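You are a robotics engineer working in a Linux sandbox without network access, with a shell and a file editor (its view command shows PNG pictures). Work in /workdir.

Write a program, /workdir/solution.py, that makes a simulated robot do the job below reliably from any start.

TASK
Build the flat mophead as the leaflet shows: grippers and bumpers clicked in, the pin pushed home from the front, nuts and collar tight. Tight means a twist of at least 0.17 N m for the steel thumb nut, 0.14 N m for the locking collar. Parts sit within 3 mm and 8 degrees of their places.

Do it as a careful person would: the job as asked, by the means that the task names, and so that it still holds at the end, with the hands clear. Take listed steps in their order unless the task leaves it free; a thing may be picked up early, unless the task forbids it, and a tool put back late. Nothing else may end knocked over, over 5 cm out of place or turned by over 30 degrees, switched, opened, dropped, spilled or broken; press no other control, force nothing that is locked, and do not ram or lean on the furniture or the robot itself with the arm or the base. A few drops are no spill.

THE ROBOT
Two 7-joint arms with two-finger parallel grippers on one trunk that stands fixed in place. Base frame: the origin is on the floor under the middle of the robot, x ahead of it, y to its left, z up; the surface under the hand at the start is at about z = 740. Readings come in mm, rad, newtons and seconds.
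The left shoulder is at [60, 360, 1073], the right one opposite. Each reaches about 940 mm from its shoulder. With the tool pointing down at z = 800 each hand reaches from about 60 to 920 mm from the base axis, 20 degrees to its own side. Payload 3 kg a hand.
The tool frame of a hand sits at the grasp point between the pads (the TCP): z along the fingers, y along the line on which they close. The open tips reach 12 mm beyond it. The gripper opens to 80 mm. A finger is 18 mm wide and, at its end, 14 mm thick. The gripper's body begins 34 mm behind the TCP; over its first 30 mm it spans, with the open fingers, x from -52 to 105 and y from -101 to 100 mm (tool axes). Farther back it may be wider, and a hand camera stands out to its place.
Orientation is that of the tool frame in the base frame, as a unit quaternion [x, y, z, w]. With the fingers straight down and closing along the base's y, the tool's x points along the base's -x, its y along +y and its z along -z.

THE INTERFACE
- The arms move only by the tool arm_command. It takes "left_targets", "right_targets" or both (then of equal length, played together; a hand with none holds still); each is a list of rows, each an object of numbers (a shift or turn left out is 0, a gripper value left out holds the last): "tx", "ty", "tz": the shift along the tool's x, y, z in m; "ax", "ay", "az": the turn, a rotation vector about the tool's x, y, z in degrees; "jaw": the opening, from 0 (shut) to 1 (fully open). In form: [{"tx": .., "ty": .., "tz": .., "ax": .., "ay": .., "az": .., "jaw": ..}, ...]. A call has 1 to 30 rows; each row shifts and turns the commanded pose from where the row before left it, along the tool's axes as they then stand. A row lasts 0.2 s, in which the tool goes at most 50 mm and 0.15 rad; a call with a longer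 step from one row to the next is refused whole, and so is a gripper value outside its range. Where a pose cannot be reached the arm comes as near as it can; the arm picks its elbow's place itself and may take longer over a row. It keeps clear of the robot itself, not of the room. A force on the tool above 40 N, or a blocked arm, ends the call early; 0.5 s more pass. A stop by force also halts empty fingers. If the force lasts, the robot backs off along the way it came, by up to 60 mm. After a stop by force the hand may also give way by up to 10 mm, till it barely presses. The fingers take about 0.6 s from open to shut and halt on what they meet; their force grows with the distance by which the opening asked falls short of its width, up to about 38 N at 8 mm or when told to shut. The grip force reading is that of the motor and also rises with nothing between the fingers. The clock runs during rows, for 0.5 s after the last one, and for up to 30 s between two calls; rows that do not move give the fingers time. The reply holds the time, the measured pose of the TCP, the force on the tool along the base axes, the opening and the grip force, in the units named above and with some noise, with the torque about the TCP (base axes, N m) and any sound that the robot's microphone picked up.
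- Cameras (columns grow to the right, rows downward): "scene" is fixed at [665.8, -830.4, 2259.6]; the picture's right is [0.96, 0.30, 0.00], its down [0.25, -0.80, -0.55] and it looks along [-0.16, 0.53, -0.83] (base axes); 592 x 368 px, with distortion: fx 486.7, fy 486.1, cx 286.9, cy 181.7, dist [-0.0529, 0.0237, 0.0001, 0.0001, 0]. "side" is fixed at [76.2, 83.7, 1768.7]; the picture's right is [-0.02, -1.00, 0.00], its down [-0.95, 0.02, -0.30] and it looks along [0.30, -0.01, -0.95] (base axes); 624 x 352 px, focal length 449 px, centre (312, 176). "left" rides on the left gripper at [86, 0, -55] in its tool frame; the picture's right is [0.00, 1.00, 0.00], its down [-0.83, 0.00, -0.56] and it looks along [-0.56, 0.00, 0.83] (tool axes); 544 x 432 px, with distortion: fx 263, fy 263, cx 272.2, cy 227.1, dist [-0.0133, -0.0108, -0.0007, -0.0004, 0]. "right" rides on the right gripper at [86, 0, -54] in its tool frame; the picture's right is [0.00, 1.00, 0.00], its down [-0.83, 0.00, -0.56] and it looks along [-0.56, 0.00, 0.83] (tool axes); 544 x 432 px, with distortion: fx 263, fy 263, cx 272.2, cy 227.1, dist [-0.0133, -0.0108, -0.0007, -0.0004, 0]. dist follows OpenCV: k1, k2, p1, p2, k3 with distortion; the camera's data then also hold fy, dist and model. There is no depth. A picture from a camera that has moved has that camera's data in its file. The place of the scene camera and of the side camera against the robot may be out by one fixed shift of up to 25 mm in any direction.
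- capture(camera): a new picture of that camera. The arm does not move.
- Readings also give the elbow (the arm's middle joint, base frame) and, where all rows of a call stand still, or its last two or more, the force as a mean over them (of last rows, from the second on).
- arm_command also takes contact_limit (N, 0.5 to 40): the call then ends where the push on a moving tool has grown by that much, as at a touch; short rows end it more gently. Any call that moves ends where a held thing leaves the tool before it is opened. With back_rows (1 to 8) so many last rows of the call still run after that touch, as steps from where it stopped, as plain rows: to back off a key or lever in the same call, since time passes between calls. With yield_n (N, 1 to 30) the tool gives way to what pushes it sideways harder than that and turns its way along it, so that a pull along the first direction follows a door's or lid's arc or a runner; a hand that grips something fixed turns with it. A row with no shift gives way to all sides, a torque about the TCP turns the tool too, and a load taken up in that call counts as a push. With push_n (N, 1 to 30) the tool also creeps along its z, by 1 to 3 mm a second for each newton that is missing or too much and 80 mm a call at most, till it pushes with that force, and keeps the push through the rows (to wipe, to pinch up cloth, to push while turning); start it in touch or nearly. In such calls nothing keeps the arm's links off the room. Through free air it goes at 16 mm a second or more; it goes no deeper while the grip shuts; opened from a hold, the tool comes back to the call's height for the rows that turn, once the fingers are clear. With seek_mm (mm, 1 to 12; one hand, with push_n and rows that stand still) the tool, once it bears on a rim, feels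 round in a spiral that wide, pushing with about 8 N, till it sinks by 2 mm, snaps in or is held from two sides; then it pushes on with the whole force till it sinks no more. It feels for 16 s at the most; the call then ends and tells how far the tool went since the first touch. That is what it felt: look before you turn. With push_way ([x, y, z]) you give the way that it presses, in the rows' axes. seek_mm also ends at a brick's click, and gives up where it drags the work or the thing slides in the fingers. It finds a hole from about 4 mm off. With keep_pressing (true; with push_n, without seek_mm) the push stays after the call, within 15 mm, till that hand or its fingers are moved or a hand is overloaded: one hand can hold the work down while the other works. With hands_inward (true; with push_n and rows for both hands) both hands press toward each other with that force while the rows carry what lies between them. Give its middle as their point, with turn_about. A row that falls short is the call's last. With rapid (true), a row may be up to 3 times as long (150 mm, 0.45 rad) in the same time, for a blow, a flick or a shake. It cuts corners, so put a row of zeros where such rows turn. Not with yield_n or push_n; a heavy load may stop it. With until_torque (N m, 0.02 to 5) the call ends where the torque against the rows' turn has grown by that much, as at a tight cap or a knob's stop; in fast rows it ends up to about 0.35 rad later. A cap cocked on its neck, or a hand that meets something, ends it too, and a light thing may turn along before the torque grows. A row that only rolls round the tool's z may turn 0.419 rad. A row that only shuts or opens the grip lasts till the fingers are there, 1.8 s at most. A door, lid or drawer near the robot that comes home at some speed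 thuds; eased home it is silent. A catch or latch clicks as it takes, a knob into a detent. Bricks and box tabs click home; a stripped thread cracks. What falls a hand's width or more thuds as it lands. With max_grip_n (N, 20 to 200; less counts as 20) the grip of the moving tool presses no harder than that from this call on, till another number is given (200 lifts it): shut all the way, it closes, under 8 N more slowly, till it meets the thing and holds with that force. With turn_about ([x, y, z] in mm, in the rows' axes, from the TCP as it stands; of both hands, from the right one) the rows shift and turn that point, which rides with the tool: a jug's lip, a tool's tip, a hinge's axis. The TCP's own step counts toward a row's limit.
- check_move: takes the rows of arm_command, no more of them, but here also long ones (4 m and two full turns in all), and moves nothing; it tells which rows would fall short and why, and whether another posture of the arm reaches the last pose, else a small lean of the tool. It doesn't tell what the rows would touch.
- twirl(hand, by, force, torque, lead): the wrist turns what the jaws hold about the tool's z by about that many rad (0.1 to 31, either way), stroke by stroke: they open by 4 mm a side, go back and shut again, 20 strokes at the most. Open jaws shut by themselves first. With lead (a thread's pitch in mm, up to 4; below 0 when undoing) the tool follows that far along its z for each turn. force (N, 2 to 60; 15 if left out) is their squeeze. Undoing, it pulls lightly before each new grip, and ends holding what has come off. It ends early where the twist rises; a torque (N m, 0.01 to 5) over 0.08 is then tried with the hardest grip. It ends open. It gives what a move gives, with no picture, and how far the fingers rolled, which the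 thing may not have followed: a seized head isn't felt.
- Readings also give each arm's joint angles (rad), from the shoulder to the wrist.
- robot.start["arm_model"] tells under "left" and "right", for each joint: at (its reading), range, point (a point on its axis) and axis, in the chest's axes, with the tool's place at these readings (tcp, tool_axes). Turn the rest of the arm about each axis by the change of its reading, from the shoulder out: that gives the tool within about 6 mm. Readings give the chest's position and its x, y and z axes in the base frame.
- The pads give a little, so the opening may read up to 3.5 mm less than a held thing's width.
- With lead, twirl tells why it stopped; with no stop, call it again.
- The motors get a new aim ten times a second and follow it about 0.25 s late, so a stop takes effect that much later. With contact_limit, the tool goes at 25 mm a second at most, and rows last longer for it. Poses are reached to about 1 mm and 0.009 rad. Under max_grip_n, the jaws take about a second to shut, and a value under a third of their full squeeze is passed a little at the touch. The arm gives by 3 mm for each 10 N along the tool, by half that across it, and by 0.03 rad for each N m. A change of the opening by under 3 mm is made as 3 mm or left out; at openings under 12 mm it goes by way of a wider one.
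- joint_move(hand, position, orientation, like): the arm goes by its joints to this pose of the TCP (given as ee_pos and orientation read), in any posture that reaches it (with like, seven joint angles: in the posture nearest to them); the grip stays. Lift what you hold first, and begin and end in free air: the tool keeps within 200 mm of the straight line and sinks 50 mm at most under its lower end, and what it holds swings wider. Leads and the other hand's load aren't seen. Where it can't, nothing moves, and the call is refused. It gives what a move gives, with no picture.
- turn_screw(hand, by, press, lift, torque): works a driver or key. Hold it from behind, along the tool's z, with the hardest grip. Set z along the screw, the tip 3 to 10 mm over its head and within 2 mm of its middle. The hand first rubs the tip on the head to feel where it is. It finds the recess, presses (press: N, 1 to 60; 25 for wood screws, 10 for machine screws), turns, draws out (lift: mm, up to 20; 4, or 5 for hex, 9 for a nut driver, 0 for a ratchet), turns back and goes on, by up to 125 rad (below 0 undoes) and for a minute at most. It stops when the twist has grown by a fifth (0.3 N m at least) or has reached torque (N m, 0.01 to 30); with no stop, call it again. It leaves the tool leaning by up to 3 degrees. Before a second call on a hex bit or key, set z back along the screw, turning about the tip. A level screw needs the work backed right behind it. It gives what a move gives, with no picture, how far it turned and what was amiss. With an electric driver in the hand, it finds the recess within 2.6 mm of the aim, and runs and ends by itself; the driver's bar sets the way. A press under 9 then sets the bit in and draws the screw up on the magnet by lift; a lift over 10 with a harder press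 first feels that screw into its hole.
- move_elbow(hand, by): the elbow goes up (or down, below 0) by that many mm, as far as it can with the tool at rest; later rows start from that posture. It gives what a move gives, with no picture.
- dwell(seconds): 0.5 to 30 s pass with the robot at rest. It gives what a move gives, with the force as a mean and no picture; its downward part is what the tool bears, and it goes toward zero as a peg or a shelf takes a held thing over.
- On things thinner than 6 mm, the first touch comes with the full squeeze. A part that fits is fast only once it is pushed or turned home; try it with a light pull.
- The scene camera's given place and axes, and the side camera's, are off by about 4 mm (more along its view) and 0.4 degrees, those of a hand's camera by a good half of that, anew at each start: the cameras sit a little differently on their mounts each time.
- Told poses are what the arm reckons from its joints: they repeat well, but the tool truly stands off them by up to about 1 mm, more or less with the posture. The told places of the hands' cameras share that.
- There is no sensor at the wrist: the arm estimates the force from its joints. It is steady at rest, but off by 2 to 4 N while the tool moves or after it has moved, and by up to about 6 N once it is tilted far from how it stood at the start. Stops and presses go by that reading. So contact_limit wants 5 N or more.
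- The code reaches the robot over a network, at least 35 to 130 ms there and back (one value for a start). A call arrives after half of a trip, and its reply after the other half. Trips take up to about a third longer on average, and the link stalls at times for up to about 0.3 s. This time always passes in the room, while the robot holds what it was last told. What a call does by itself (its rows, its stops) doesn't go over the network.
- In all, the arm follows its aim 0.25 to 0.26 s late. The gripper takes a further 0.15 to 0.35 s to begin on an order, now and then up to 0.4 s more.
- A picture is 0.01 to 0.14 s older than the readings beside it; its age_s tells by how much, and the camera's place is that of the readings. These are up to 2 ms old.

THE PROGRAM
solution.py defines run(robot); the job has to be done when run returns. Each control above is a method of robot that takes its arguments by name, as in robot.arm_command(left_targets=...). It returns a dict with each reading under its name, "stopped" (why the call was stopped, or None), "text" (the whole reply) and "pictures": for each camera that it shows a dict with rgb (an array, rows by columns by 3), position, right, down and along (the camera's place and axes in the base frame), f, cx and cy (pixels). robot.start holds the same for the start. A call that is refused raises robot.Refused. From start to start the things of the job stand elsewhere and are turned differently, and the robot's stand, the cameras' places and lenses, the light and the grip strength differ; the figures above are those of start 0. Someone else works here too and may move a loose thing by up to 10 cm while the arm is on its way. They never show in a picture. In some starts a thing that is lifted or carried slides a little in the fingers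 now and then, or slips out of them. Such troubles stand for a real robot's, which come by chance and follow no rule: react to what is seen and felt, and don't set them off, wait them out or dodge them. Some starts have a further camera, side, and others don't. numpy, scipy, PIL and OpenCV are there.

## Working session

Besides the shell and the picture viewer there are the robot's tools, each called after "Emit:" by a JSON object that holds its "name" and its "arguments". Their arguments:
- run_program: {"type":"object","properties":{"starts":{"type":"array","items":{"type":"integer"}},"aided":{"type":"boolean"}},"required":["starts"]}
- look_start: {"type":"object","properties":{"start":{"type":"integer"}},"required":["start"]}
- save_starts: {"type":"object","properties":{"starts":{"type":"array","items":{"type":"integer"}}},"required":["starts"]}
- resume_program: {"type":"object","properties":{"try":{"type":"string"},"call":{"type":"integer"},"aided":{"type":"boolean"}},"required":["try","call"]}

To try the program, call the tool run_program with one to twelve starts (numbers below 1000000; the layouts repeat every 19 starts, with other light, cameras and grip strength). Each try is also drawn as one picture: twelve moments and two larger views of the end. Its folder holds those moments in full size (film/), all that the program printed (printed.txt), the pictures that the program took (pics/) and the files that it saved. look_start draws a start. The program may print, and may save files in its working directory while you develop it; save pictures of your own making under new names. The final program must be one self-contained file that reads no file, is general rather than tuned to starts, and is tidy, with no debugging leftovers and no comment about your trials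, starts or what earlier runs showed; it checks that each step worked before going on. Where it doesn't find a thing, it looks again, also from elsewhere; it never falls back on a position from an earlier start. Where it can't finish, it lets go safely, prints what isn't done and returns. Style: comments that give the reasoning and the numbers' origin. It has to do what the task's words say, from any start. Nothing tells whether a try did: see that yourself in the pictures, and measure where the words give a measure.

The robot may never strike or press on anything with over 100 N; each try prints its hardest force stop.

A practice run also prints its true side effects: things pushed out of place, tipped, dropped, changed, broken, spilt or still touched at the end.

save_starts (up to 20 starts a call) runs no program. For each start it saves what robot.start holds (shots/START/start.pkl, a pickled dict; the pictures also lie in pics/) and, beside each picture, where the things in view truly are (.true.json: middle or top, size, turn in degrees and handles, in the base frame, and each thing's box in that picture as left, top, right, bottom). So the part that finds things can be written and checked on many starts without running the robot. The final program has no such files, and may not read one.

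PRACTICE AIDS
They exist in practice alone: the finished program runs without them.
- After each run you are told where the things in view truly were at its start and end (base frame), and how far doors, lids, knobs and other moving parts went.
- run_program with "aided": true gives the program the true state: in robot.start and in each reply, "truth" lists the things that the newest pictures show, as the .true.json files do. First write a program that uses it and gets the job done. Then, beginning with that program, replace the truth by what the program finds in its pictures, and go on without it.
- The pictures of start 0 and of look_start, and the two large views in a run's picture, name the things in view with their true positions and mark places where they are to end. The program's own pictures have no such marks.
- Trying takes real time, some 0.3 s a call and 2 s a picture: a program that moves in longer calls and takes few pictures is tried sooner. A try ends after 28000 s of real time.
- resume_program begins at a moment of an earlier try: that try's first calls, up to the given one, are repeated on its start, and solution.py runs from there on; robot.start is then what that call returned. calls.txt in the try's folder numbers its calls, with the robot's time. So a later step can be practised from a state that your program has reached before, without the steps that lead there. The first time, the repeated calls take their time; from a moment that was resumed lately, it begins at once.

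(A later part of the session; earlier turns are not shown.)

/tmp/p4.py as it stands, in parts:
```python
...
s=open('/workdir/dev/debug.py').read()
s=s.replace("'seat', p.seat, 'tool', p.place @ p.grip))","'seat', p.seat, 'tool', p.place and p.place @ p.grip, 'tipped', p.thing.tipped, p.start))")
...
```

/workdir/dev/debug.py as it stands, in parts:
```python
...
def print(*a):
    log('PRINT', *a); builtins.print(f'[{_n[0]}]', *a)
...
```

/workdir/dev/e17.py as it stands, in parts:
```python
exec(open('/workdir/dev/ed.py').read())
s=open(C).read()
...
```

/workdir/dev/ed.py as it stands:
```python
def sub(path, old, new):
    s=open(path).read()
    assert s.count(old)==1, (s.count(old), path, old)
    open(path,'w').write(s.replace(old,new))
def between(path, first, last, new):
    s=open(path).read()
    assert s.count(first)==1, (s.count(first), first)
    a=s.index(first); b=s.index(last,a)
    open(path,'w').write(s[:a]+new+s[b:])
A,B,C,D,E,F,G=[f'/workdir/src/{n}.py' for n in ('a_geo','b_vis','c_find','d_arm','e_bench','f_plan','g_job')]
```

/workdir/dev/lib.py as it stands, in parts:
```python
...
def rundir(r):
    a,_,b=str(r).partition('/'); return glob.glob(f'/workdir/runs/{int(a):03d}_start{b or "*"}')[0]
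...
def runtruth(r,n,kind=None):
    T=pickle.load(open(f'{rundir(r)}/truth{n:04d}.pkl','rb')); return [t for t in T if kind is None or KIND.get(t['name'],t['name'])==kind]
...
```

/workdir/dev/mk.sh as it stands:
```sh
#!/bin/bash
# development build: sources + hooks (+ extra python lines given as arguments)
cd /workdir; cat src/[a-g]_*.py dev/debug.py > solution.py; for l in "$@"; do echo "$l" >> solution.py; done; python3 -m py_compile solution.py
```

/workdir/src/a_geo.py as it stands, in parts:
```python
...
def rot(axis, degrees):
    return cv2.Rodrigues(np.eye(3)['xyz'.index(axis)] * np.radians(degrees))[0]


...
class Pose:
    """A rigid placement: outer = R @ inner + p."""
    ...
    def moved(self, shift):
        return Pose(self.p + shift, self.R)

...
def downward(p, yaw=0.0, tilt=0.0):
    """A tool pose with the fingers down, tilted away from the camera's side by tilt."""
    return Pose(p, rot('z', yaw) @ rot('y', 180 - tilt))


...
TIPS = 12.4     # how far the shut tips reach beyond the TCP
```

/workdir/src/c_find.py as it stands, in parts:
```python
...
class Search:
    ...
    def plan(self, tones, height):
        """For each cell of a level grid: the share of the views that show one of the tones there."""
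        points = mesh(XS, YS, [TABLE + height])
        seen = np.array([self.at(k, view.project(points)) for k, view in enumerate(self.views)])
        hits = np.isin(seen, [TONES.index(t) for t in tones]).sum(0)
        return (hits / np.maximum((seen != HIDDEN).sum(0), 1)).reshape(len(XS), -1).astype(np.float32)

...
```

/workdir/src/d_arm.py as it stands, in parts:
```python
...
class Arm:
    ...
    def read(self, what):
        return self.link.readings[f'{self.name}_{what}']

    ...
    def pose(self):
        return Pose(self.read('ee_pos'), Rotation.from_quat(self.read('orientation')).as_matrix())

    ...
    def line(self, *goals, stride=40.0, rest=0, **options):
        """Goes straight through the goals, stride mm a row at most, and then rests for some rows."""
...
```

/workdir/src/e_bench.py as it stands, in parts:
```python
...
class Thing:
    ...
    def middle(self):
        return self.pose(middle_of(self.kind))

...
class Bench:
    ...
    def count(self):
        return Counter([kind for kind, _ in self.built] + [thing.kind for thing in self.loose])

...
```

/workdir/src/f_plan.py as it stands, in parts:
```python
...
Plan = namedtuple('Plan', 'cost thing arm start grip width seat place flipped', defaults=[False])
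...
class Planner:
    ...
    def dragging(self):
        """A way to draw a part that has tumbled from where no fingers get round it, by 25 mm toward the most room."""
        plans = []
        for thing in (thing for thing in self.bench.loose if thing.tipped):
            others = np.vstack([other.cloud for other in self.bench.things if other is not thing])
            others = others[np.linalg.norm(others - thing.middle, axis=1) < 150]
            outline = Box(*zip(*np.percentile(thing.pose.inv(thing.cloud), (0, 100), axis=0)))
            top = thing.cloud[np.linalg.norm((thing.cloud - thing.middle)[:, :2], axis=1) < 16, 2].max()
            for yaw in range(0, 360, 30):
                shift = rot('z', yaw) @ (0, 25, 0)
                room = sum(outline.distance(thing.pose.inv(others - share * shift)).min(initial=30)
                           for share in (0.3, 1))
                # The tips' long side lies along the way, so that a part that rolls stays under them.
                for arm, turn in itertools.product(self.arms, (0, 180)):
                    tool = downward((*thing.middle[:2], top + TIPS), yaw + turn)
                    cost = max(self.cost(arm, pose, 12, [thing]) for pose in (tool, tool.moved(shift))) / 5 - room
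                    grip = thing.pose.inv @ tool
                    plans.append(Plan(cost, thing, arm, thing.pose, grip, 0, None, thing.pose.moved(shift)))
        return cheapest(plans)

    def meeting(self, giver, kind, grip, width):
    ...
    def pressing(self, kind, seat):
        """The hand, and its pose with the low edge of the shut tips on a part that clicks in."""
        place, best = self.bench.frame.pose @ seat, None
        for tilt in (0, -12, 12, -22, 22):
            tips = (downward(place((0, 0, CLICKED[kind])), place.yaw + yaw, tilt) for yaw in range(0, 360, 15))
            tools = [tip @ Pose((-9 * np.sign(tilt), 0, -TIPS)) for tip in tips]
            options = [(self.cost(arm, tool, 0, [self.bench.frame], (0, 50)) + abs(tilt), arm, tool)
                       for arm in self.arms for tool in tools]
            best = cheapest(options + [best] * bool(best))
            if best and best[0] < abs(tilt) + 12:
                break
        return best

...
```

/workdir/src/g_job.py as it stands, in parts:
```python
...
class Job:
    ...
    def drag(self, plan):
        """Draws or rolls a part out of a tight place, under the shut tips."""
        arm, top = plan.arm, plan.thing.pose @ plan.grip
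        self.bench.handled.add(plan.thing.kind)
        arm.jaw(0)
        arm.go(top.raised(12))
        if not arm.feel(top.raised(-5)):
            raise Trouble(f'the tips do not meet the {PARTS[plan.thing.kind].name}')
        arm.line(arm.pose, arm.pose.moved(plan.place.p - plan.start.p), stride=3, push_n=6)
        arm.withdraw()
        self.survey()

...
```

```bash
cd /workdir; export OMP_NUM_THREADS=1; python3 dev/lg.py 61/209 0 340 '(PRINT|PLAN|SURVEY|STOP.*force|overload)' 700 | sed -e 's/leaf.*{[^}]*}//' -e 's/(socket ([^)]*))//; s/(collar ([^)]*))//; s/(pin ([^)]*))//' | cut -c1-300;  python3 dev/lg.py 61/209 28 36 'FIT' 150 | head -20; grep -n "40" runs/061_start209/log.txt | grep -i "stop" | grep -v touch | cut -c1-250 | head -3
```

```text
30 SURVEY frame (452.1 56.1 740.0 -91.1 0.0)  [   (nut (405.9 -189.8 753.9 180.0 0.0)) (nut (629.5 -23.8 753.9 -180.0 0.0))] clutter [array([ 470 -229.]) array([345. 61.])]
30 PLAN nut (nut (66.6) right grasp (405.9 -189.8 754.9 165.0 0.0) w 23.8 seat None tool None tipped True (405.9 -189.8 753.9 165.0 0.0))
34 PRINT Trouble in fitting thumb nut 1: the thumb nut is not where it was.
68 SURVEY frame (452.1 56.8 740.0 -91.0 0.0)  [   (nut (629.1 -23.1 753.9 180.0 0.0)) (nut (400.8 -190.4 740.0 -0.0 0.0))] clutter [array([ 470 -226.]) array([344. 60.])]
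68 PLAN nut (nut (23.7) right grasp (402.0 -190.7 757.1 165.0 12.0) w 23.8 seat (64.0 0.0 34.5 -0.0 0.0) tool (450.1 -8.1 791.6 44.0 12.0) tipped False (400.8 -190.4 740.0 165.0 0.0))
130 PLAN nut None
130 PLAN drag None
130 PRINT Trouble in fitting thumb nut 2: the part was not found or no hand can get at it.
162 SURVEY frame (448.1 54.8 740.0 -92.1 0.0)  [   (nut (629.5 -23.6 753.9 180.0 0.0))] clutter [array([ 470 -229.]) array([345. 61.])]
162 PLAN nut None
162 PLAN drag None
162 PRINT Trouble in fitting thumb nut 2: the part was not found or no hand can get at it.
192 SURVEY frame (447.9 55.3 740.0 -92.0 0.0)  [   (nut (629.7 -23.2 753.9 180.0 0.0))] clutter [array([ 470 -229.]) array([343. 60.])]
192 PLAN nut None
192 PLAN drag None
192 PRINT Trouble in fitting thumb nut 2: the part was not found or no hand can get at it.
220 SURVEY frame (448.0 54.6 740.0 -92.1 0.0)  [   (nut (629.5 -23.4 753.9 180.0 0.0))] clutter [array([ 471. -229.]) array([345. 61.])]
220 PLAN nut None
220 PLAN drag None
220 PRINT Trouble in fitting thumb nut 2: the part was not found or no hand can get at it.
250 SURVEY frame (448.1 55.2 740.0 -92.0 0.0)  [   (nut (629.3 -23.0 753.9 180.0 0.0))] clutter [array([ 470 -228.]) array([342. 60.])]
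250 PLAN nut None
250 PLAN drag None
250 PRINT Trouble in fitting thumb nut 2: the part was not found or no hand can get at it.
278 SURVEY frame (448.2 54.9 740.0 -92.1 0.0)  [   (nut (629.6 -23.5 753.9 -180.0 0.0))] clutter [array([ 470 -229.]) array([345. 61.])]
278 PLAN nut None
278 PLAN drag None
278 PRINT Trouble in fitting thumb nut 2: the part was not found or no hand can get at it.
308 SURVEY frame (447.9 55.5 740.0 -92.0 0.0)  [   (nut (629.8 -23.1 753.9 180.0 0.0))] clutter [array([ 470 -229.]) array([344. 60.])]
308 PLAN nut None
308 PLAN drag None
308 PRINT Trouble in fitting thumb nut 2: the part was not found or no hand can get at it.
336 SURVEY frame (448.0 54.9 740.0 -92.1 0.0)  [   (nut (629.8 -23.7 753.9 180.0 0.0))] clutter [array([ 470 -229.]) array([345. 61.])]
336 PLAN nut None
336 PLAN drag None
336 PRINT Trouble in fitting thumb nut 2: the part was not found or no hand can get at it.
336 PRINT Not done: fitting thumb nut 2.
336 PRINT cpu 338 pics 135
34 FIT refit nut (406.8 -188.4 753.8 165.0 0.0) 0.30 n 102 d [ 0.49 -1.6 0.1 0 0 0 ]
34 FIT refit nut (406.3 -190.2 753.8 165.0 0.0) 0.28 n 103 d [ 0.42 0.35 0.06 0 0 0 ]
34 FIT refit nut (408.9 -190.0 753.8 165.0 0.0) 0.30 n 104 d [-1.54 1. 0 0 0 0 ]
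34 FIT refit nut (403.6 -187.2 753.9 165.0 0.0) 0.30 n 100 d [ 0.6 -0.34 -0.08 0 0 0 ]
34 FIT refit nut (406.9 -194.4 753.8 165.0 0.0) 0.31 n 103 d [ 1.69 1.84 0.03 0 0 0 ]
34 FIT refit nut (407.7 -184.5 753.8 165.0 0.0) 0.28 n 102 d [-0.17 0.09 -0.01 0 0 0 ]
34 FIT refit nut (408.9 -190.0 753.8 165.0 0.0) 0.30 n 104 d [-1.54 1. 0 0 0 0 ]
34 FIT refit nut (403.6 -187.2 753.9 165.0 0.0) 0.30 n 100 d [ 0.6 -0.34 -0.08 0 0 0 ]
34 FIT refit nut (406.9 -194.4 753.8 165.0 0.0) 0.31 n 103 d [ 1.69 1.84 0.03 0 0 0 ]
34 FIT refit nut (407.7 -184.5 753.8 165.0 0.0) 0.28 n 102 d [-0.17 0.09 -0.01 0 0 0 ]
```

```bash
cd /workdir; sed -n 243,320p src/c_find.py; sed -n 95,152p src/f_plan.py; sed -n 250,272p src/f_plan.py
```

```text
    """The search for a part that has tumbled. It may lie on any face, and on the frame, whose plate is
    as grey as some parts are. So this goes by edges."""

    def __init__(self, views, kind, frame, things):
        super().__init__(views)
        self.kind, self.tone = kind, SHAPES[kind][0].tone
        built = frame.shape[1:] + [Box(*sides, (0, PLATE)) for s in SIDES
                                   for sides in (((-190, 190), (s * 44, s * 45)), ((s * 189, s * 190), (-45, 45)))]
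        alike = [solid for solid in built if solid.tone == self.tone] + built[-1:]
        # What shows the part's tone within the outline of a thing of another tone lies on top of that.
        on_top = [(tones == TONES.index(self.tone)) & self.silhouette(k, built, frame.pose, -2)
                  & ~self.silhouette(k, alike, frame.pose, 2.5) for k, tones in enumerate(self.tones)]
        self.explain(built, frame.pose, 2.5)
        for tones, pixels in zip(self.tones, on_top):
            tones[pixels] = TONES.index(self.tone)
        for thing in things:
            self.explain(thing.shape, thing.pose, 2.5)

    def spots(self, within):
        """The ten places with the most edges of the part's tone that are not accounted for."""
        points, rough = mesh(XS, YS, [TABLE + 18]), []
        for k, view in enumerate(self.views):
            step = np.linalg.norm(cv2.morphologyEx(view.map('lab'), cv2.MORPH_GRADIENT, np.ones((3, 3))), axis=2)
            edges = ((step > 3 * np.median(step)) & (self.tones[k] == TONES.index(self.tone))).astype(np.float32)
            pixels = view.project(points).reshape(len(XS), -1, 2).astype(np.float32)
            rough.append(cv2.remap(cv2.GaussianBlur(edges, (0, 0), 7), pixels, None, cv2.INTER_LINEAR))
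        # What only one view shows is a glint or a shadow.
        rough = np.sort(rough, 0)[-3:-1].mean(0) * within
        peaks = np.argwhere((rough == cv2.dilate(rough, np.ones((11, 11)))) & (rough > 0.015))
        return [(XS[i], YS[j], TABLE) for i, j in sorted(peaks, key=lambda peak: -rough[tuple(peak)])[:10]]

    def slide_edges(self, views, shape, pose, shifts):
        """The share of the shape's edges that lie on steps in the pictures at the best shift, and that pose."""
        met = [np.zeros((len(shifts), 1))]
        for view in views:
            edges = Edges.of(view, shape, pose, spacing=4.5)
            pixels = view.project(pose(edges.points)) + (view.project(pose.p + shifts) - view.project(pose.p))[:, None]
            if len(edges.points):
                ahead, behind = (pixels + 1.3 * sign * edges.normals for sign in SIDES)
                step = np.linalg.norm(view.sample('lab', ahead) - view.sample('lab', behind), axis=2) / 4 - 0.3
                if edges.side.any():
                    tint = (view.sample(self.tone, ahead) - view.sample(self.tone, behind)) * edges.side / 0.15
                    step = np.where(edges.side, tint, step)
                hidden = self.at(self.views.index(view), pixels) == HIDDEN
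                met.append(np.where(hidden, HIDDEN_EDGE, np.clip(step, 0, 1)))
        met = np.hstack(met).mean(1)
        return met.max(), pose.moved(shifts[met.argmax()])

    def find(self, spots):
        """The fits of the part near the spots, each with its merit and its middle."""
        kind, shape, found = self.kind, SHAPES[self.kind], []
        points = skin(shape, Pose(), 5)[0]
        middle, reach = middle_of(kind), np.ptp(points, axis=0).max() / 4 + 6
        shifts = mesh(*[spaced(-reach, reach, 2.2)] * 2, [0])
        for spot in spots:
            views, guesses = self.near(np.add(spot, (0, 0, 18))), []
            for (axis, angle, period), z in itertools.product(LANDINGS[kind], (0, PLATE, 18, BLOCK_TOP + 1)):
                turn = rot(axis, angle)
                rest = Pose((*-(turn @ middle)[:2], z - (points @ turn[2]).min()), turn)
                ways = [self.slide_edges(views[:3], shape, level(*spot, yaw) @ rest, shifts)
                        for yaw in range(0, period, 12)]
                guesses += sorted(ways, key=lambda way: -way[0])[:2]
            for _, guess in sorted(guesses, key=lambda guess: -guess[0])[:10]:
                fit = fit_shape(views, shape, guess, slack_at_rest(kind, guess, 3, 10), self.known, (5, 3, 2, 2))
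                seen = fit.count / max(1, sum(len(Edges.of(view, shape, fit.pose).points) for view in views))
                # From afar a lean hardly shows in a small part, and most parts lie flat on a face.
                flat = np.abs(fit.pose.R[2]).max() > np.cos(np.radians(8))
                found.append((HIDDEN_EDGE + seen * (fit.share - HIDDEN_EDGE) + 0.08 * flat, fit.pose(middle), fit.pose))
        return found

class Planner:
    def __init__(self, bench, arms):
        self.bench, self.arms = bench, arms

    def cost(self, arm, tool, width, skip=(), lifts=(0, 50, 115), flipped=False):
        """How awkward it is to come down to this pose of the tool: inf if it can't be done."""
        boxes = hand(width)
        if arm.side * tool.p[1] < -210 or lowest(tool, BODY) < TABLE + 8:
            return np.inf
        rooms = np.minimum.reduce([self.bench.rooms(tool.raised(lift), boxes, skip) for lift in (0, 25, 50)])
        if rooms.min() < -2:
            return np.inf
        # Tight places count most, and a reach across to the other side a little.
        return (self.strain(arm, [tool.raised(lift) for lift in lifts[::-1]], flipped)
                + (np.maximum(12 - rooms, 0) ** 2).sum() / 8 + max(-arm.side * tool.p[1], 0) / 50)

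    def strain(self, arm, tools, flipped=False):
        """How awkward it is for the arm to take the tool straight through these poses."""
        joints, leeway = None, np.inf
        for tool in tools:
            joints = arm.solve(tool, joints, flipped)
            if joints is None or self.bench.arm_room(arm, joints) < 5:
                return np.inf
            leeway = min(leeway, arm.leeway(joints))
        # Joints near their ends count, a twisted wrist, and an elbow that swings out over a straight wrist.
        return 40 * max(0.3 - leeway, 0) + abs(joints[6] - arm.limits[6].mean()) / 2 + 15 * abs(joints[2])

    def pickings(self, thing, arms, holds, tilts):
        """The ways to take a part, the plainest first: each with its price, the hand, the grip and the width."""
        ways = [(abs(tilt) + 0.5 * norm(hold[1:3]) + 4 * (hold[3] != holds[0][3]),
                 arm, grip_of(thing, hold, tilt), hold[3])
                for tilt in tilts for hold in holds for arm in arms]
        return sorted(ways, key=lambda way: way[0])

    def transfer(self, thing, goals, holds, tilts=(0, -12, 12, -22, 22), arms=None):
        """The best way for one hand to take a part to one of the goals, each a seat (or None) and a pose."""
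        # The pin's rest is made for the fingers to pass beside the pin.
        skip = [thing] + self.bench.clutter_at(thing.pose.p) * (thing.kind == 'pin')
        best = None
        for price, arm, grip, width in self.pickings(thing, arms or self.arms, holds, tilts):
            if best and best.cost < price + 3:
                break
            pick = cheapest((self.cost(arm, pose @ grip, width + 12, skip), pose)
                            for pose in copies(thing.kind, thing.pose))
            put = pick and cheapest((self.cost(arm, pose @ grip, width + 10, [thing], (0, 60, 90)), seat, pose)
                                    for seat, goal in goals for pose in copies(thing.kind, goal))
            if put and not (best and best.cost < price + pick[0] + put[0]):
                best = Plan(price + pick[0] + put[0], thing, arm, pick[1], grip, width, *put[1:])
        return best

    def mounting(self, thing):
        if thing.kind == 'pin':
            return self.pinning(thing)
        # A part is pushed home, so it is held near its middle.
        goals = [(seat, self.bench.frame.pose @ seat) for seat in self.bench.open_seats(thing.kind)]
        return self.transfer(thing, goals, [hold for hold in PARTS[thing.kind].holds if norm(hold[1:3]) < 20])

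        return cheapest(options)

    def next_move(self, kind, moved):
        """The handiest part of a kind and its seat, or else a move that brings that nearer.
        What was moved before is not moved again."""
        things = sorted((thing for thing in self.bench.loose if thing.kind == kind), key=lambda thing: thing.tipped)
        # A part that has tumbled may lie on the frame, or on the one that is wanted, so it comes first.
        plan = next(filter(None, (self.righting(thing) for thing in self.bench.loose if thing.tipped)), None)
        if plan or not things:
            return plan
        plan = cheapest(filter(None, (self.mounting(thing) for thing in things if not thing.tipped)))
        if plan and plan.cost < 50:
            return plan
        thing = plan.thing if plan else things[0]
        relay = None if thing in moved or thing.tipped else self.relay(thing)
        if plan or relay:
            return relay if not plan or relay and relay.cost + 25 < plan.cost else plan
        others = [other for other in self.bench.loose if other is not thing and other not in moved and not other.tipped]
        others = [other for other in others
                  if norm(other.pose.p - thing.pose.p) < (130 if other.kind == 'socket' else 90)]
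        return next(filter(None, (self.relay(other, thing.pose.p) for other in others)), None)

    def freeing_pin(self):
```

```bash
cd /workdir; export OMP_NUM_THREADS=1; python3 - <<'E'
exec(open('dev/ed.py').read())
sub(F,'''                # The tips' long side lies along the way, so that a part that rolls stays under them.
                for arm, turn in itertools.product(self.arms, (0, 180)):
                    tool = downward((*thing.middle[:2], top + TIPS), yaw + turn)
                    cost = max(self.cost(arm, pose, 12, [thing]) for pose in (tool, tool.moved(shift))) / 5 - room
                    grip = thing.pose.inv @ tool
                    plans.append(Plan(cost, thing, arm, thing.pose, grip, 0, None, thing.pose.moved(shift)))
''','''                # The tips' long side lies along the way, so that a part that rolls stays under them.
                # At the foot of something tall the hand leans away from it, and bears with the tips' edge.
                for arm, (turn, tilt) in itertools.product(self.arms, ((0, 0), (180, 0), (90, 25), (270, -25))):
                    tool = downward((*thing.middle[:2], top), yaw + turn, tilt) @ Pose((9 * np.sign(tilt), 0, -TIPS))
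                    cost = max(self.cost(arm, pose, 12, [thing]) for pose in (tool, tool.moved(shift))) / 5 - room
                    grip, place = thing.pose.inv @ tool, thing.pose.moved(shift)
                    plans.append(Plan(cost + abs(tilt), thing, arm, thing.pose, grip, 0, None, place))
''')
sub(G,'''        arm.line(arm.pose, arm.pose.moved(plan.place.p - plan.start.p), stride=3, push_n=6)
''','''        down = (-arm.pose.R[2]).tolist()
        arm.line(arm.pose, arm.pose.moved(plan.place.p - plan.start.p), stride=3, push_n=6, push_way=down)
''')
E
python3 - <<'E'
exec(open('/workdir/dev/lib.py').read())
yaw=90; shift=rot('z',yaw)@(0,25,0); print(shift)
for turn,tilt in ((90,25),(270,-25)):
    tool=downward((630,0,754),yaw+turn,tilt)@Pose((9*np.sign(tilt),0,-TIPS)); print(tool,'z axis',tool.R[:,2],'corners',tool((9,0,TIPS)),tool((-9,0,TIPS)))
E
```

```text
[-25.   0.   0.]
(643.4, -0.0, 761.4; yaw 180.0, lean 25.0) z axis [-0.42  0.   -0.91] corners [646.31  -0.   746.39] [630.   0. 754.]
(643.4, -0.0, 761.4; yaw -0.0, lean 25.0) z axis [-0.42  0.   -0.91] corners [630.   0. 754.] [646.31  -0.   746.39]
```

```bash
cd /workdir; export OMP_NUM_THREADS=1; python3 - <<'E'
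exec(open('dev/ed.py').read())
sub(F,"(90, 25), (270, -25))","(90, -25), (270, 25))")
sub(F,"Pose((9 * np.sign(tilt), 0, -TIPS))","Pose((-9 * np.sign(tilt), 0, -TIPS))")
E
python3 - <<'E'
exec(open('/workdir/dev/lib.py').read())
yaw=90
for turn,tilt in ((90,-25),(270,25)):
    tool=downward((630,0,754),yaw+turn,tilt)@Pose((-9*np.sign(tilt),0,-TIPS)); print(tool,'z axis',tool.R[:,2],'corners',tool((9,0,TIPS)),tool((-9,0,TIPS)))
E
dev/mk.sh "BUILT=[('gripper',i) for i in range(4)]+[('bumper',0),('bumper',1),('fork',0),('clamp',0),('clamp',1),('nut',0)]" "_td = Job.to_do
def _until(self):
    for name, step in _td(self):
        if 'socket' in name: return
        yield name, step
Job.to_do = _until
_i2 = Job.__init__
def _i3(self, robot):
    _i2(self, robot); self.bench.handled.add('nut'); self.troubled.add('nut'); self.bench.counted['nut'] = 2
    self.bench.holders = [clutter(np.array(c) + mesh((-22, 22), (-22, 22))) for c in ((470, -230), (342, 60))]
Job.__init__ = _i3"; python3 dev/lg.py 60/209 536 541 '' 120 | grep -v FIT | head -8
```

```text
(632.9, -0.0, 769.0; yaw 180.0, lean 25.0) z axis [ 0.42 -0.   -0.91] corners [646.31  -0.   761.61] [630.   0. 754.]
(632.9, -0.0, 769.0; yaw -0.0, lean 25.0) z axis [ 0.42 -0.   -0.91] corners [630.   0. 754.] [646.31  -0.   761.61]
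536 grip L 2 (625.8 -21.1 784.0 0.2 22.1) F[-1.2 0.2 2.1] w0.0 STOP2 the held thing left the tool
536 PRINT Trouble in fitting thumb nut 2: the thumb nut has slipped from the fingers.
536 STEP fitting thumb nut 2
537 stand_clear L 1 (625.8 -21.1 784.0 0.2 22.1) F[-1.2 0.2 2.2] w6.1
538 stand_clear L 2 (625.8 -21.0 833.5 0.2 22.1) F[-1.3 1.1 1.3] w6.1
539 try_routes L J (440.6 369.2 1034.7 -0.0 19.8) F[-0.5 1.4 2.9] w6.1
540 try_routes L 1 {cl: 12} (439.6 370.5 1035.7 -0.0 20.3) F[-0.7 1.2 2.4] w6.1
541 survey L 1 (439.6 370.5 1035.7 -0.0 20.3) F[-0.8 1.2 2.3] w80.0
```

Emit:
{"name": "resume_program", "arguments": {"try": "060_start209", "call": 540, "aided": true}}

```text
start 209: the program ran to its end; ended at 1406 s after 242 calls; force stops 0; side effects: head nut on the floor; picture: runs/062_start209/film.png
truly, at the start (base frame, mm): bare mop frame middle [453.0, 61.0, 766.0], turned -91.0 degrees; saddle clamp middle [315.0, 389.0, 748.0], turned 39.0 degrees; saddle clamp middle [305.0, 249.0, 748.0], turned 17.0 degrees; swivel fork middle [318.0, 138.0, 762.0], turned -41.0 degrees; pole socket middle [361.0, -133.0, 788.0], turned 131.0 degrees; pivot pin middle [331.0, -73.0, 747.0], turned 109.0 degrees; cloth gripper middle [394.0, 444.0, 747.0], turned 74.0 degrees; cloth gripper middle [376.0, 315.0, 747.0], turned 101.0 degrees; cloth gripper middle [312.0, 329.0, 747.0], turned -178.0 degrees; cloth gripper middle [458.0, 347.0, 747.0], turned 117.0 degrees; end bumper middle [553.0, 332.0, 748.0], turned 123.0 degrees; steel thumb nut middle [402.0, -190.0, 747.0], turned 62.0 degrees; end bumper middle [586.0, -251.0, 748.0], turned -95.0 degrees; steel thumb nut middle [468.0, -308.0, 747.0], turned -82.0 degrees; locking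 collar middle [545.0, -37.0, 751.0], turned 72.0 degrees; pin rest middle [342.0, 60.0, 747.0], turned -90.0 degrees
truly, at the end (base frame, mm): bare mop frame middle [453.0, 56.0, 766.0], turned -91.0 degrees; saddle clamp middle [454.0, 108.0, 766.0], turned 89.0 degrees; saddle clamp middle [452.0, 4.0, 766.0], turned -92.0 degrees; swivel fork middle [453.0, 56.0, 772.0], turned -91.0 degrees; pole socket middle [361.0, -133.0, 788.0], turned 131.0 degrees; pivot pin middle [331.0, -73.0, 747.0], turned 109.0 degrees; cloth gripper middle [432.0, 180.0, 758.0], turned 66.0 degrees; cloth gripper middle [427.0, -68.0, 758.0], turned 24.0 degrees; cloth gripper middle [475.0, -69.0, 758.0], turned -164.0 degrees; cloth gripper middle [480.0, 179.0, 758.0], turned 116.0 degrees; end bumper middle [457.0, 232.0, 758.0], turned 89.0 degrees; steel thumb nut middle [452.0, -8.0, 781.0], turned -77.0 degrees; end bumper middle [449.0, -120.0, 758.0], turned 89.0 degrees; steel thumb nut middle [478.0, 175.0, 13.0], turned -25.0 degrees; locking collar middle [589.0, -114.0, 751.0], turned 74.0 degrees; socket stand middle [470.0, -230.0, 751.0], turned -90.0 degrees
[29] Trouble in fitting thumb nut 2: the part was not found, or no hand can get at it.
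[59] Trouble in fitting thumb nut 2: the part was not found, or no hand can get at it.
[87] Trouble in fitting thumb nut 2: the part was not found, or no hand can get at it.
[121] Trouble in fitting thumb nut 2: the thumb nut is not where it was.
[154] Trouble in fitting thumb nut 2: the part was not found, or no hand can get at it.
[184] Trouble in fitting thumb nut 2: the part was not found, or no hand can get at it.
[212] Trouble in fitting thumb nut 2: the part was not found, or no hand can get at it.
[242] Trouble in fitting thumb nut 2: the part was not found, or no hand can get at it.
[242] Not done: fitting thumb nut 2.
[242] cpu 352 pics 113
```

```bash
cd /workdir; export OMP_NUM_THREADS=1; python3 dev/lg.py 62/209 0 130 '(PRINT|PLAN|SURVEY|heard)' 700 | sed -e 's/leaf.*{[^}]*}//' -e 's/(socket ([^)]*))//; s/(collar ([^)]*))//; s/(pin ([^)]*))//' | cut -c1-220; python3 - <<'E'
exec(open('/workdir/dev/lib.py').read())
last=None
for f in sorted(glob.glob(rundir('62/209')+'/truth*.pkl')):
    n=int(f[-8:-4]); s=str([(t['centre'],t.get('tilt')) for t in runtruth('62/209',n,'nut')])
    if s!=last and s.count('(')==2: print(n,s); last=s
E
```

```text
1 survey L 1 (439.4 370.9 1035.1 0.0 20.3) F[-0.6 0.3 1.9] w80.0 heard: thud thud thud
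29 SURVEY frame (452.2 53.9 740.0 -91.3 0.0)  [   (nut (429.8 67.2 777.2 87.4 89.4))] clutter [array([ 470 -229.]) array([345. 61.]) array([445. 251.])]
29 PLAN nut None
29 PLAN drag None
29 PRINT Trouble in fitting thumb nut 2: the part was not found or no hand can get at it.
59 SURVEY frame (452.5 55.0 740.0 -91.2 0.0)  [  ] clutter [array([ 470 -227.]) array([344. 60.])]
59 PLAN nut None
59 PLAN drag None
59 PRINT Trouble in fitting thumb nut 2: the part was not found or no hand can get at it.
87 SURVEY frame (452.4 53.8 740.0 -91.3 0.0)  [   (nut (430.7 69.1 775.5 84.8 85.8))] clutter [array([ 470 -229.]) array([345. 61.])]
87 PLAN nut None
87 PLAN drag None
87 PRINT Trouble in fitting thumb nut 2: the part was not found or no hand can get at it.
117 SURVEY frame (452.5 54.2 740.0 -91.2 0.0)  [   (nut (403.5 -94.4 759.0 91.5 83.3))] clutter [array([ 470 -229.]) array([345. 60.])]
117 PLAN nut (nut (109.1) left grasp (409.7 -92.8 765.6 -89.4 16.3) w 13.4 seat None tool None tipped True (403.5 -94.4 759.0 -172.7 83.3))
121 PRINT Trouble in fitting thumb nut 2: the thumb nut is not where it was.
2 [([452.0, -8.0, 781.0], 0), ([15.0, 391.0, 53.0], 154)]
4 [([452.0, -8.0, 781.0], 0), ([-258.0, 513.0, 13.0], 90)]
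6 [([452.0, -8.0, 781.0], 0), ([15.0, 388.0, 13.0], 90)]
8 [([452.0, -8.0, 781.0], 0), ([352.0, 233.0, 13.0], 90)]
10 [([452.0, -8.0, 781.0], 0), ([471.0, 178.0, 13.0], 90)]
12 [([452.0, -8.0, 781.0], 0), ([478.0, 175.0, 13.0], 90)]
```

```bash
cd /workdir; sed -i "s/,('clamp',1),('nut',0)\]/,('clamp',1)]/" solution.py; grep -n "^BUILT" solution.py
```

```text
2435:BUILT=[('gripper',i) for i in range(4)]+[('bumper',0),('bumper',1),('fork',0),('clamp',0),('clamp',1)]
```

Emit:
{"name": "resume_program", "arguments": {"try": "060_start209", "call": 388, "aided": true}}

```text
start 209: the program ran to its end; ended at 1408 s after 307 calls; force stops 0; side effects: none; picture: runs/063_start209/film.png
truly, at the start (base frame, mm): bare mop frame middle [453.0, 61.0, 766.0], turned -91.0 degrees; saddle clamp middle [315.0, 389.0, 748.0], turned 39.0 degrees; saddle clamp middle [305.0, 249.0, 748.0], turned 17.0 degrees; swivel fork middle [318.0, 138.0, 762.0], turned -41.0 degrees; pole socket middle [361.0, -133.0, 788.0], turned 131.0 degrees; pivot pin middle [331.0, -73.0, 747.0], turned 109.0 degrees; cloth gripper middle [394.0, 444.0, 747.0], turned 74.0 degrees; cloth gripper middle [376.0, 315.0, 747.0], turned 101.0 degrees; cloth gripper middle [312.0, 329.0, 747.0], turned -178.0 degrees; cloth gripper middle [458.0, 347.0, 747.0], turned 117.0 degrees; end bumper middle [553.0, 332.0, 748.0], turned 123.0 degrees; steel thumb nut middle [402.0, -190.0, 747.0], turned 62.0 degrees; end bumper middle [586.0, -251.0, 748.0], turned -95.0 degrees; steel thumb nut middle [468.0, -308.0, 747.0], turned -82.0 degrees; locking collar middle [545.0, -37.0, 751.0], turned 72.0 degrees; pin rest middle [342.0, 60.0, 747.0], turned -90.0 degrees
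truly, at the end (base frame, mm): bare mop frame middle [450.0, 56.0, 766.0], turned -90.0 degrees; saddle clamp middle [451.0, 108.0, 766.0], turned 90.0 degrees; saddle clamp middle [450.0, 4.0, 766.0], turned -91.0 degrees; swivel fork middle [451.0, 55.0, 772.0], turned -90.0 degrees; pole socket middle [361.0, -133.0, 788.0], turned 131.0 degrees; pivot pin middle [331.0, -73.0, 747.0], turned 109.0 degrees; cloth gripper middle [427.0, 180.0, 758.0], turned 66.0 degrees; cloth gripper middle [425.0, -68.0, 758.0], turned 25.0 degrees; cloth gripper middle [473.0, -68.0, 758.0], turned -164.0 degrees; cloth gripper middle [475.0, 180.0, 758.0], turned 117.0 degrees; end bumper middle [452.0, 232.0, 758.0], turned 90.0 degrees; steel thumb nut middle [450.0, -8.0, 781.0], turned -78.0 degrees; end bumper middle [449.0, -120.0, 758.0], turned 89.0 degrees; steel thumb nut middle [451.0, 120.0, 781.0], turned -171.0 degrees; locking collar middle [589.0, -114.0, 751.0], turned 74.0 degrees; socket stand middle [470.0, -230.0, 751.0], turned -90.0 degrees
[34] Trouble in fitting thumb nut 1: the thumb nut is not where it was.
[257] slide nut [ 0.41 -0.01  0.01] [ 0.04 -5.31  0.  ]
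[307] The mophead is built.
[307] cpu 164 pics 83
```

```bash
cd /workdir && cat dev/final.sh dev/mk.sh && cat dev/x_drop2.py && wc -l src/*.py
```

```text
#!/bin/bash
cd /workdir; cat src/[a-g]_*.py > solution.py; python3 -m py_compile solution.py
#!/bin/bash
# development build: sources + hooks (+ extra python lines given as arguments)
cd /workdir; cat src/[a-g]_*.py dev/debug.py > solution.py; for l in "$@"; do echo "$l" >> solution.py; done; python3 -m py_compile solution.py

_mount = Job.mount; _dropped = Counter(); _rng = [None]
def _dropping(job, plan):
    arm, kind = plan.arm, plan.thing.kind
    if _rng[0] is None: _rng[0] = np.random.default_rng(int(abs(job.link.robot.start['pictures']['left']['rgb'].astype(int).sum()) % 100000))
    rng = _rng[0]
    if _dropped[kind] >= DROPS.get(kind, (0, 0))[0]: return _mount(job, plan)
    _dropped[kind] += 1
    if rng.uniform() > DROPS[kind][1]: return _mount(job, plan)
    goal = (job.bench.frame.pose @ plan.seat).p + (0, 0, PARTS[kind].entry + 45 + PARTS[kind].height)
    start = arm.pose.at_height(max(arm.pose.p[2], TABLE + 65))
    for extra in (0, 30, 60, 100):
        a, b = start.raised(extra), Pose(goal + (0, 0, extra * 0.5), start.R)
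        if arm.side * b.p[1] < -100: b.p[1] = -100 * arm.side
        way = [Pose(a.p + (b.p - a.p) * s, a.R) for s in np.linspace(0, 1, 12)]
        boxes = hand(arm.width) + [Box((-45, 45), (-20, 20), (0, PARTS[kind].height + 3))]
        if min(job.bench.rooms(w, boxes).min() for w in way) > 5: break
    arm.go(a)
    n = max(3, int(norm(b.p - a.p) / 32)); k = int(rng.uniform(0.3, 0.95) * n)
    rows = [as_row(a.to(Pose(a.p + (b.p - a.p) / n, a.R))) for _ in range(n)] + [dict(STILL) for _ in range(3)]
    rows[max(0, k - 2)]['jaw'] = (arm.width + 4) / 80
    arm.load = None
    arm.rows(rows)
    raise Trouble('DROP ' + kind)
Job.mount = _dropping
_td = Job.to_do
def _until(self):
    for name, step in _td(self):
        if UNTIL and UNTIL in name: return
        yield name, step
Job.to_do = _until
UNTIL = None
   361 src/a_geo.py
   228 src/b_vis.py
   311 src/c_find.py
   217 src/d_arm.py
   246 src/e_bench.py
   350 src/f_plan.py
   615 src/g_job.py
  2328 total
```

```bash
cd /workdir && dev/mk.sh "$(cat dev/x_drop2.py)" "DROPS={k:(1,0.5) for k in PARTS}" && tail -5 solution.py && cat dev/debug.py | head -80
```

```text
        if UNTIL and UNTIL in name: return
        yield name, step
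Job.to_do = _until
UNTIL = None
DROPS={k:(1,0.5) for k in PARTS}


# ======================= development hooks =======================
import pickle, sys, time, traceback, builtins
np.set_printoptions(precision=2, suppress=True, linewidth=200)
Pose.lean = property(lambda self: float(np.degrees(np.arccos(min(1.0, abs(self.R[2, 2]))))))
Pose.__repr__ = lambda self: f'({self.p[0]:.1f}, {self.p[1]:.1f}, {self.p[2]:.1f}; yaw {self.yaw:.1f}, lean {self.lean:.1f})'
_log = open('log.txt', 'w'); _n = [0, 0]; _job = [None]; _pics = [0]
def log(*a):
    t = _job[0].link.readings.get('time_s', 0) if _job[0] else 0
    _log.write(f'[{_n[0]} t{t:.0f}] ' + ' '.join(map(str, a)) + '\n'); _log.flush()
def print(*a):
    log('PRINT', *a); builtins.print(f'[{_n[0]}]', *a)
def _extra(rep):
    skip = ('left_', 'right_', 'chest', 'time_s', 'left joints', 'right joints', 'stops so far')
    return ' | '.join(l for l in rep['text'].split('\n') if not l.startswith(skip))
def _callers():
    return '<'.join(f.name for f in traceback.extract_stack()[::-1] if f.name in dir(Job) and not f.name.startswith('_') and f.name not in ('work', 'fit_part'))
_call = Link.call
def _logged(self, control, **kw):
    _n[0] += 1
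    rep = _call(self, control, **kw)
    if control != 'capture':
        name = kw.get('hand') or ('left' if 'left_targets' in kw else 'right')
        arm = _job[0].arms[name == 'right']
        opts = {k: v for k, v in kw.items() if k in ('contact_limit', 'push_n', 'seek_mm', 'by', 'torque')}
        ex = _extra(rep)
        log(' ', _callers(), name[0].upper(), 'J' if control == 'joint_move' else len(kw.get(name + '_targets', [])), opts or '', arm.pose, f"F{arm.force} Mz{arm.read('moment')[2]} w{arm.width} g{arm.read('gripper_force')}", ex[:330])
    elif rep.get('truth'):
        t = rep['truth']; t = t.get('things', []) if isinstance(t, dict) else t
        pickle.dump(t, open(f'truth{_n[0]:04d}.pkl', 'wb'))
    return rep
Link.call = _logged
_look = Arm.look
def _kept(self):
    view = _look(self); view.n = _n[0]
    rgb = cv2.imencode('.png', view.rgb)[1] if KEEP_RGB else None
    _pics[0] += 1
    pickle.dump((rgb, view.camera.p, view.camera.R, view.focal, view.centre, view.dist, view.tool.p, view.tool.R, self.width, self.tint, self.name, _pics[0], _callers()), open(f'v{_n[0]:04d}.pkl', 'wb'))
    return view
Arm.look = _kept
_fit_shape = fit_shape
_fits = []
def fit_shape(views, shape, pose, slack, others=(), reaches=(6, 4, 2.5, 2)):
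    fit = _fit_shape(views, shape, pose, slack, others, reaches)
    who = _callers()
    if 'survey' not in who:
        kind = next((k for k, s in SHAPES.items() if s is shape), 'frame' if len(shape) > 15 else 'held')
        log('    FIT', who, kind, fit.pose, f'share {fit.share:.2f} n {fit.count} d', pose.to(fit.pose))
        _fits.append((views[0].n, kind, who, fit.pose.p, fit.pose.R, fit.share, [(e.view.project(fit.pose(e.points)), e.weight * (np.abs(e.misses(fit.pose)) < 1)) for e in fit.edges if e.view is views[0]]))
    return fit
_survey = Bench.survey
def _surveyed(self, views, leniency=0.0):
    _survey(self, views, leniency)
    log('SURVEY frame', self.frame.pose, 'leaf', self.fixed[0].pose, self.top, self.walls, [(t.kind, t.pose) for t in self.loose], 'clutter', [t.pose.p[:2].round() for t in self.fixed[1:]])
    log('  fix', [(a.fix.p, a.tint) for a in _job[0].arms])
Bench.survey = _surveyed
_next = Planner.next_move
def _planned(self, kind, moved):
    B = self.bench
    pickle.dump(dict(top=B.top, walls=B.walls, frame=(B.frame.pose.p, B.frame.pose.R), built=[(k, PARTS[k].seats.index(s)) for k, s in B.built],
                     loose=[(t.kind, t.pose.p, t.pose.R) for t in B.loose], leaf=(B.fixed[0].pose.p, B.fixed[0].pose.R),
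                     clutter=[(t.pose.p, t.pose.R, t.shape[0].hi) for t in B.fixed[1:]]), open(f'bench{_n[0]:04d}.pkl', 'wb'))
    p = _next(self, kind, moved)
    log('PLAN', kind, p and (p.thing.kind, round(p.cost, 1), p.arm.name, 'grasp', p.start @ p.grip, 'w', p.width, 'seat', p.seat, 'tool', p.place and p.place @ p.grip, 'tipped', p.thing.tipped, p.start))
    return p
Planner.next_move = _planned
_drag = Planner.dragging
def _dragged(self):
    p = _drag(self)
    log('PLAN drag', p and (p.thing.kind, round(p.cost, 1), p.arm.name, p.start @ p.grip, p.place.p - p.start.p))
    return p
Planner.dragging = _dragged
_follow = Job.follow_load
def _followed(self, arm, view):
    before = arm.inhand
    out = _follow(self, arm, view)
    if arm.inhand is not before: print('slide', arm.load.kind, (arm.inhand @ before.inv).p, turn_of((arm.inhand @ before.inv).R))
    return out
Job.follow_load = _followed
```

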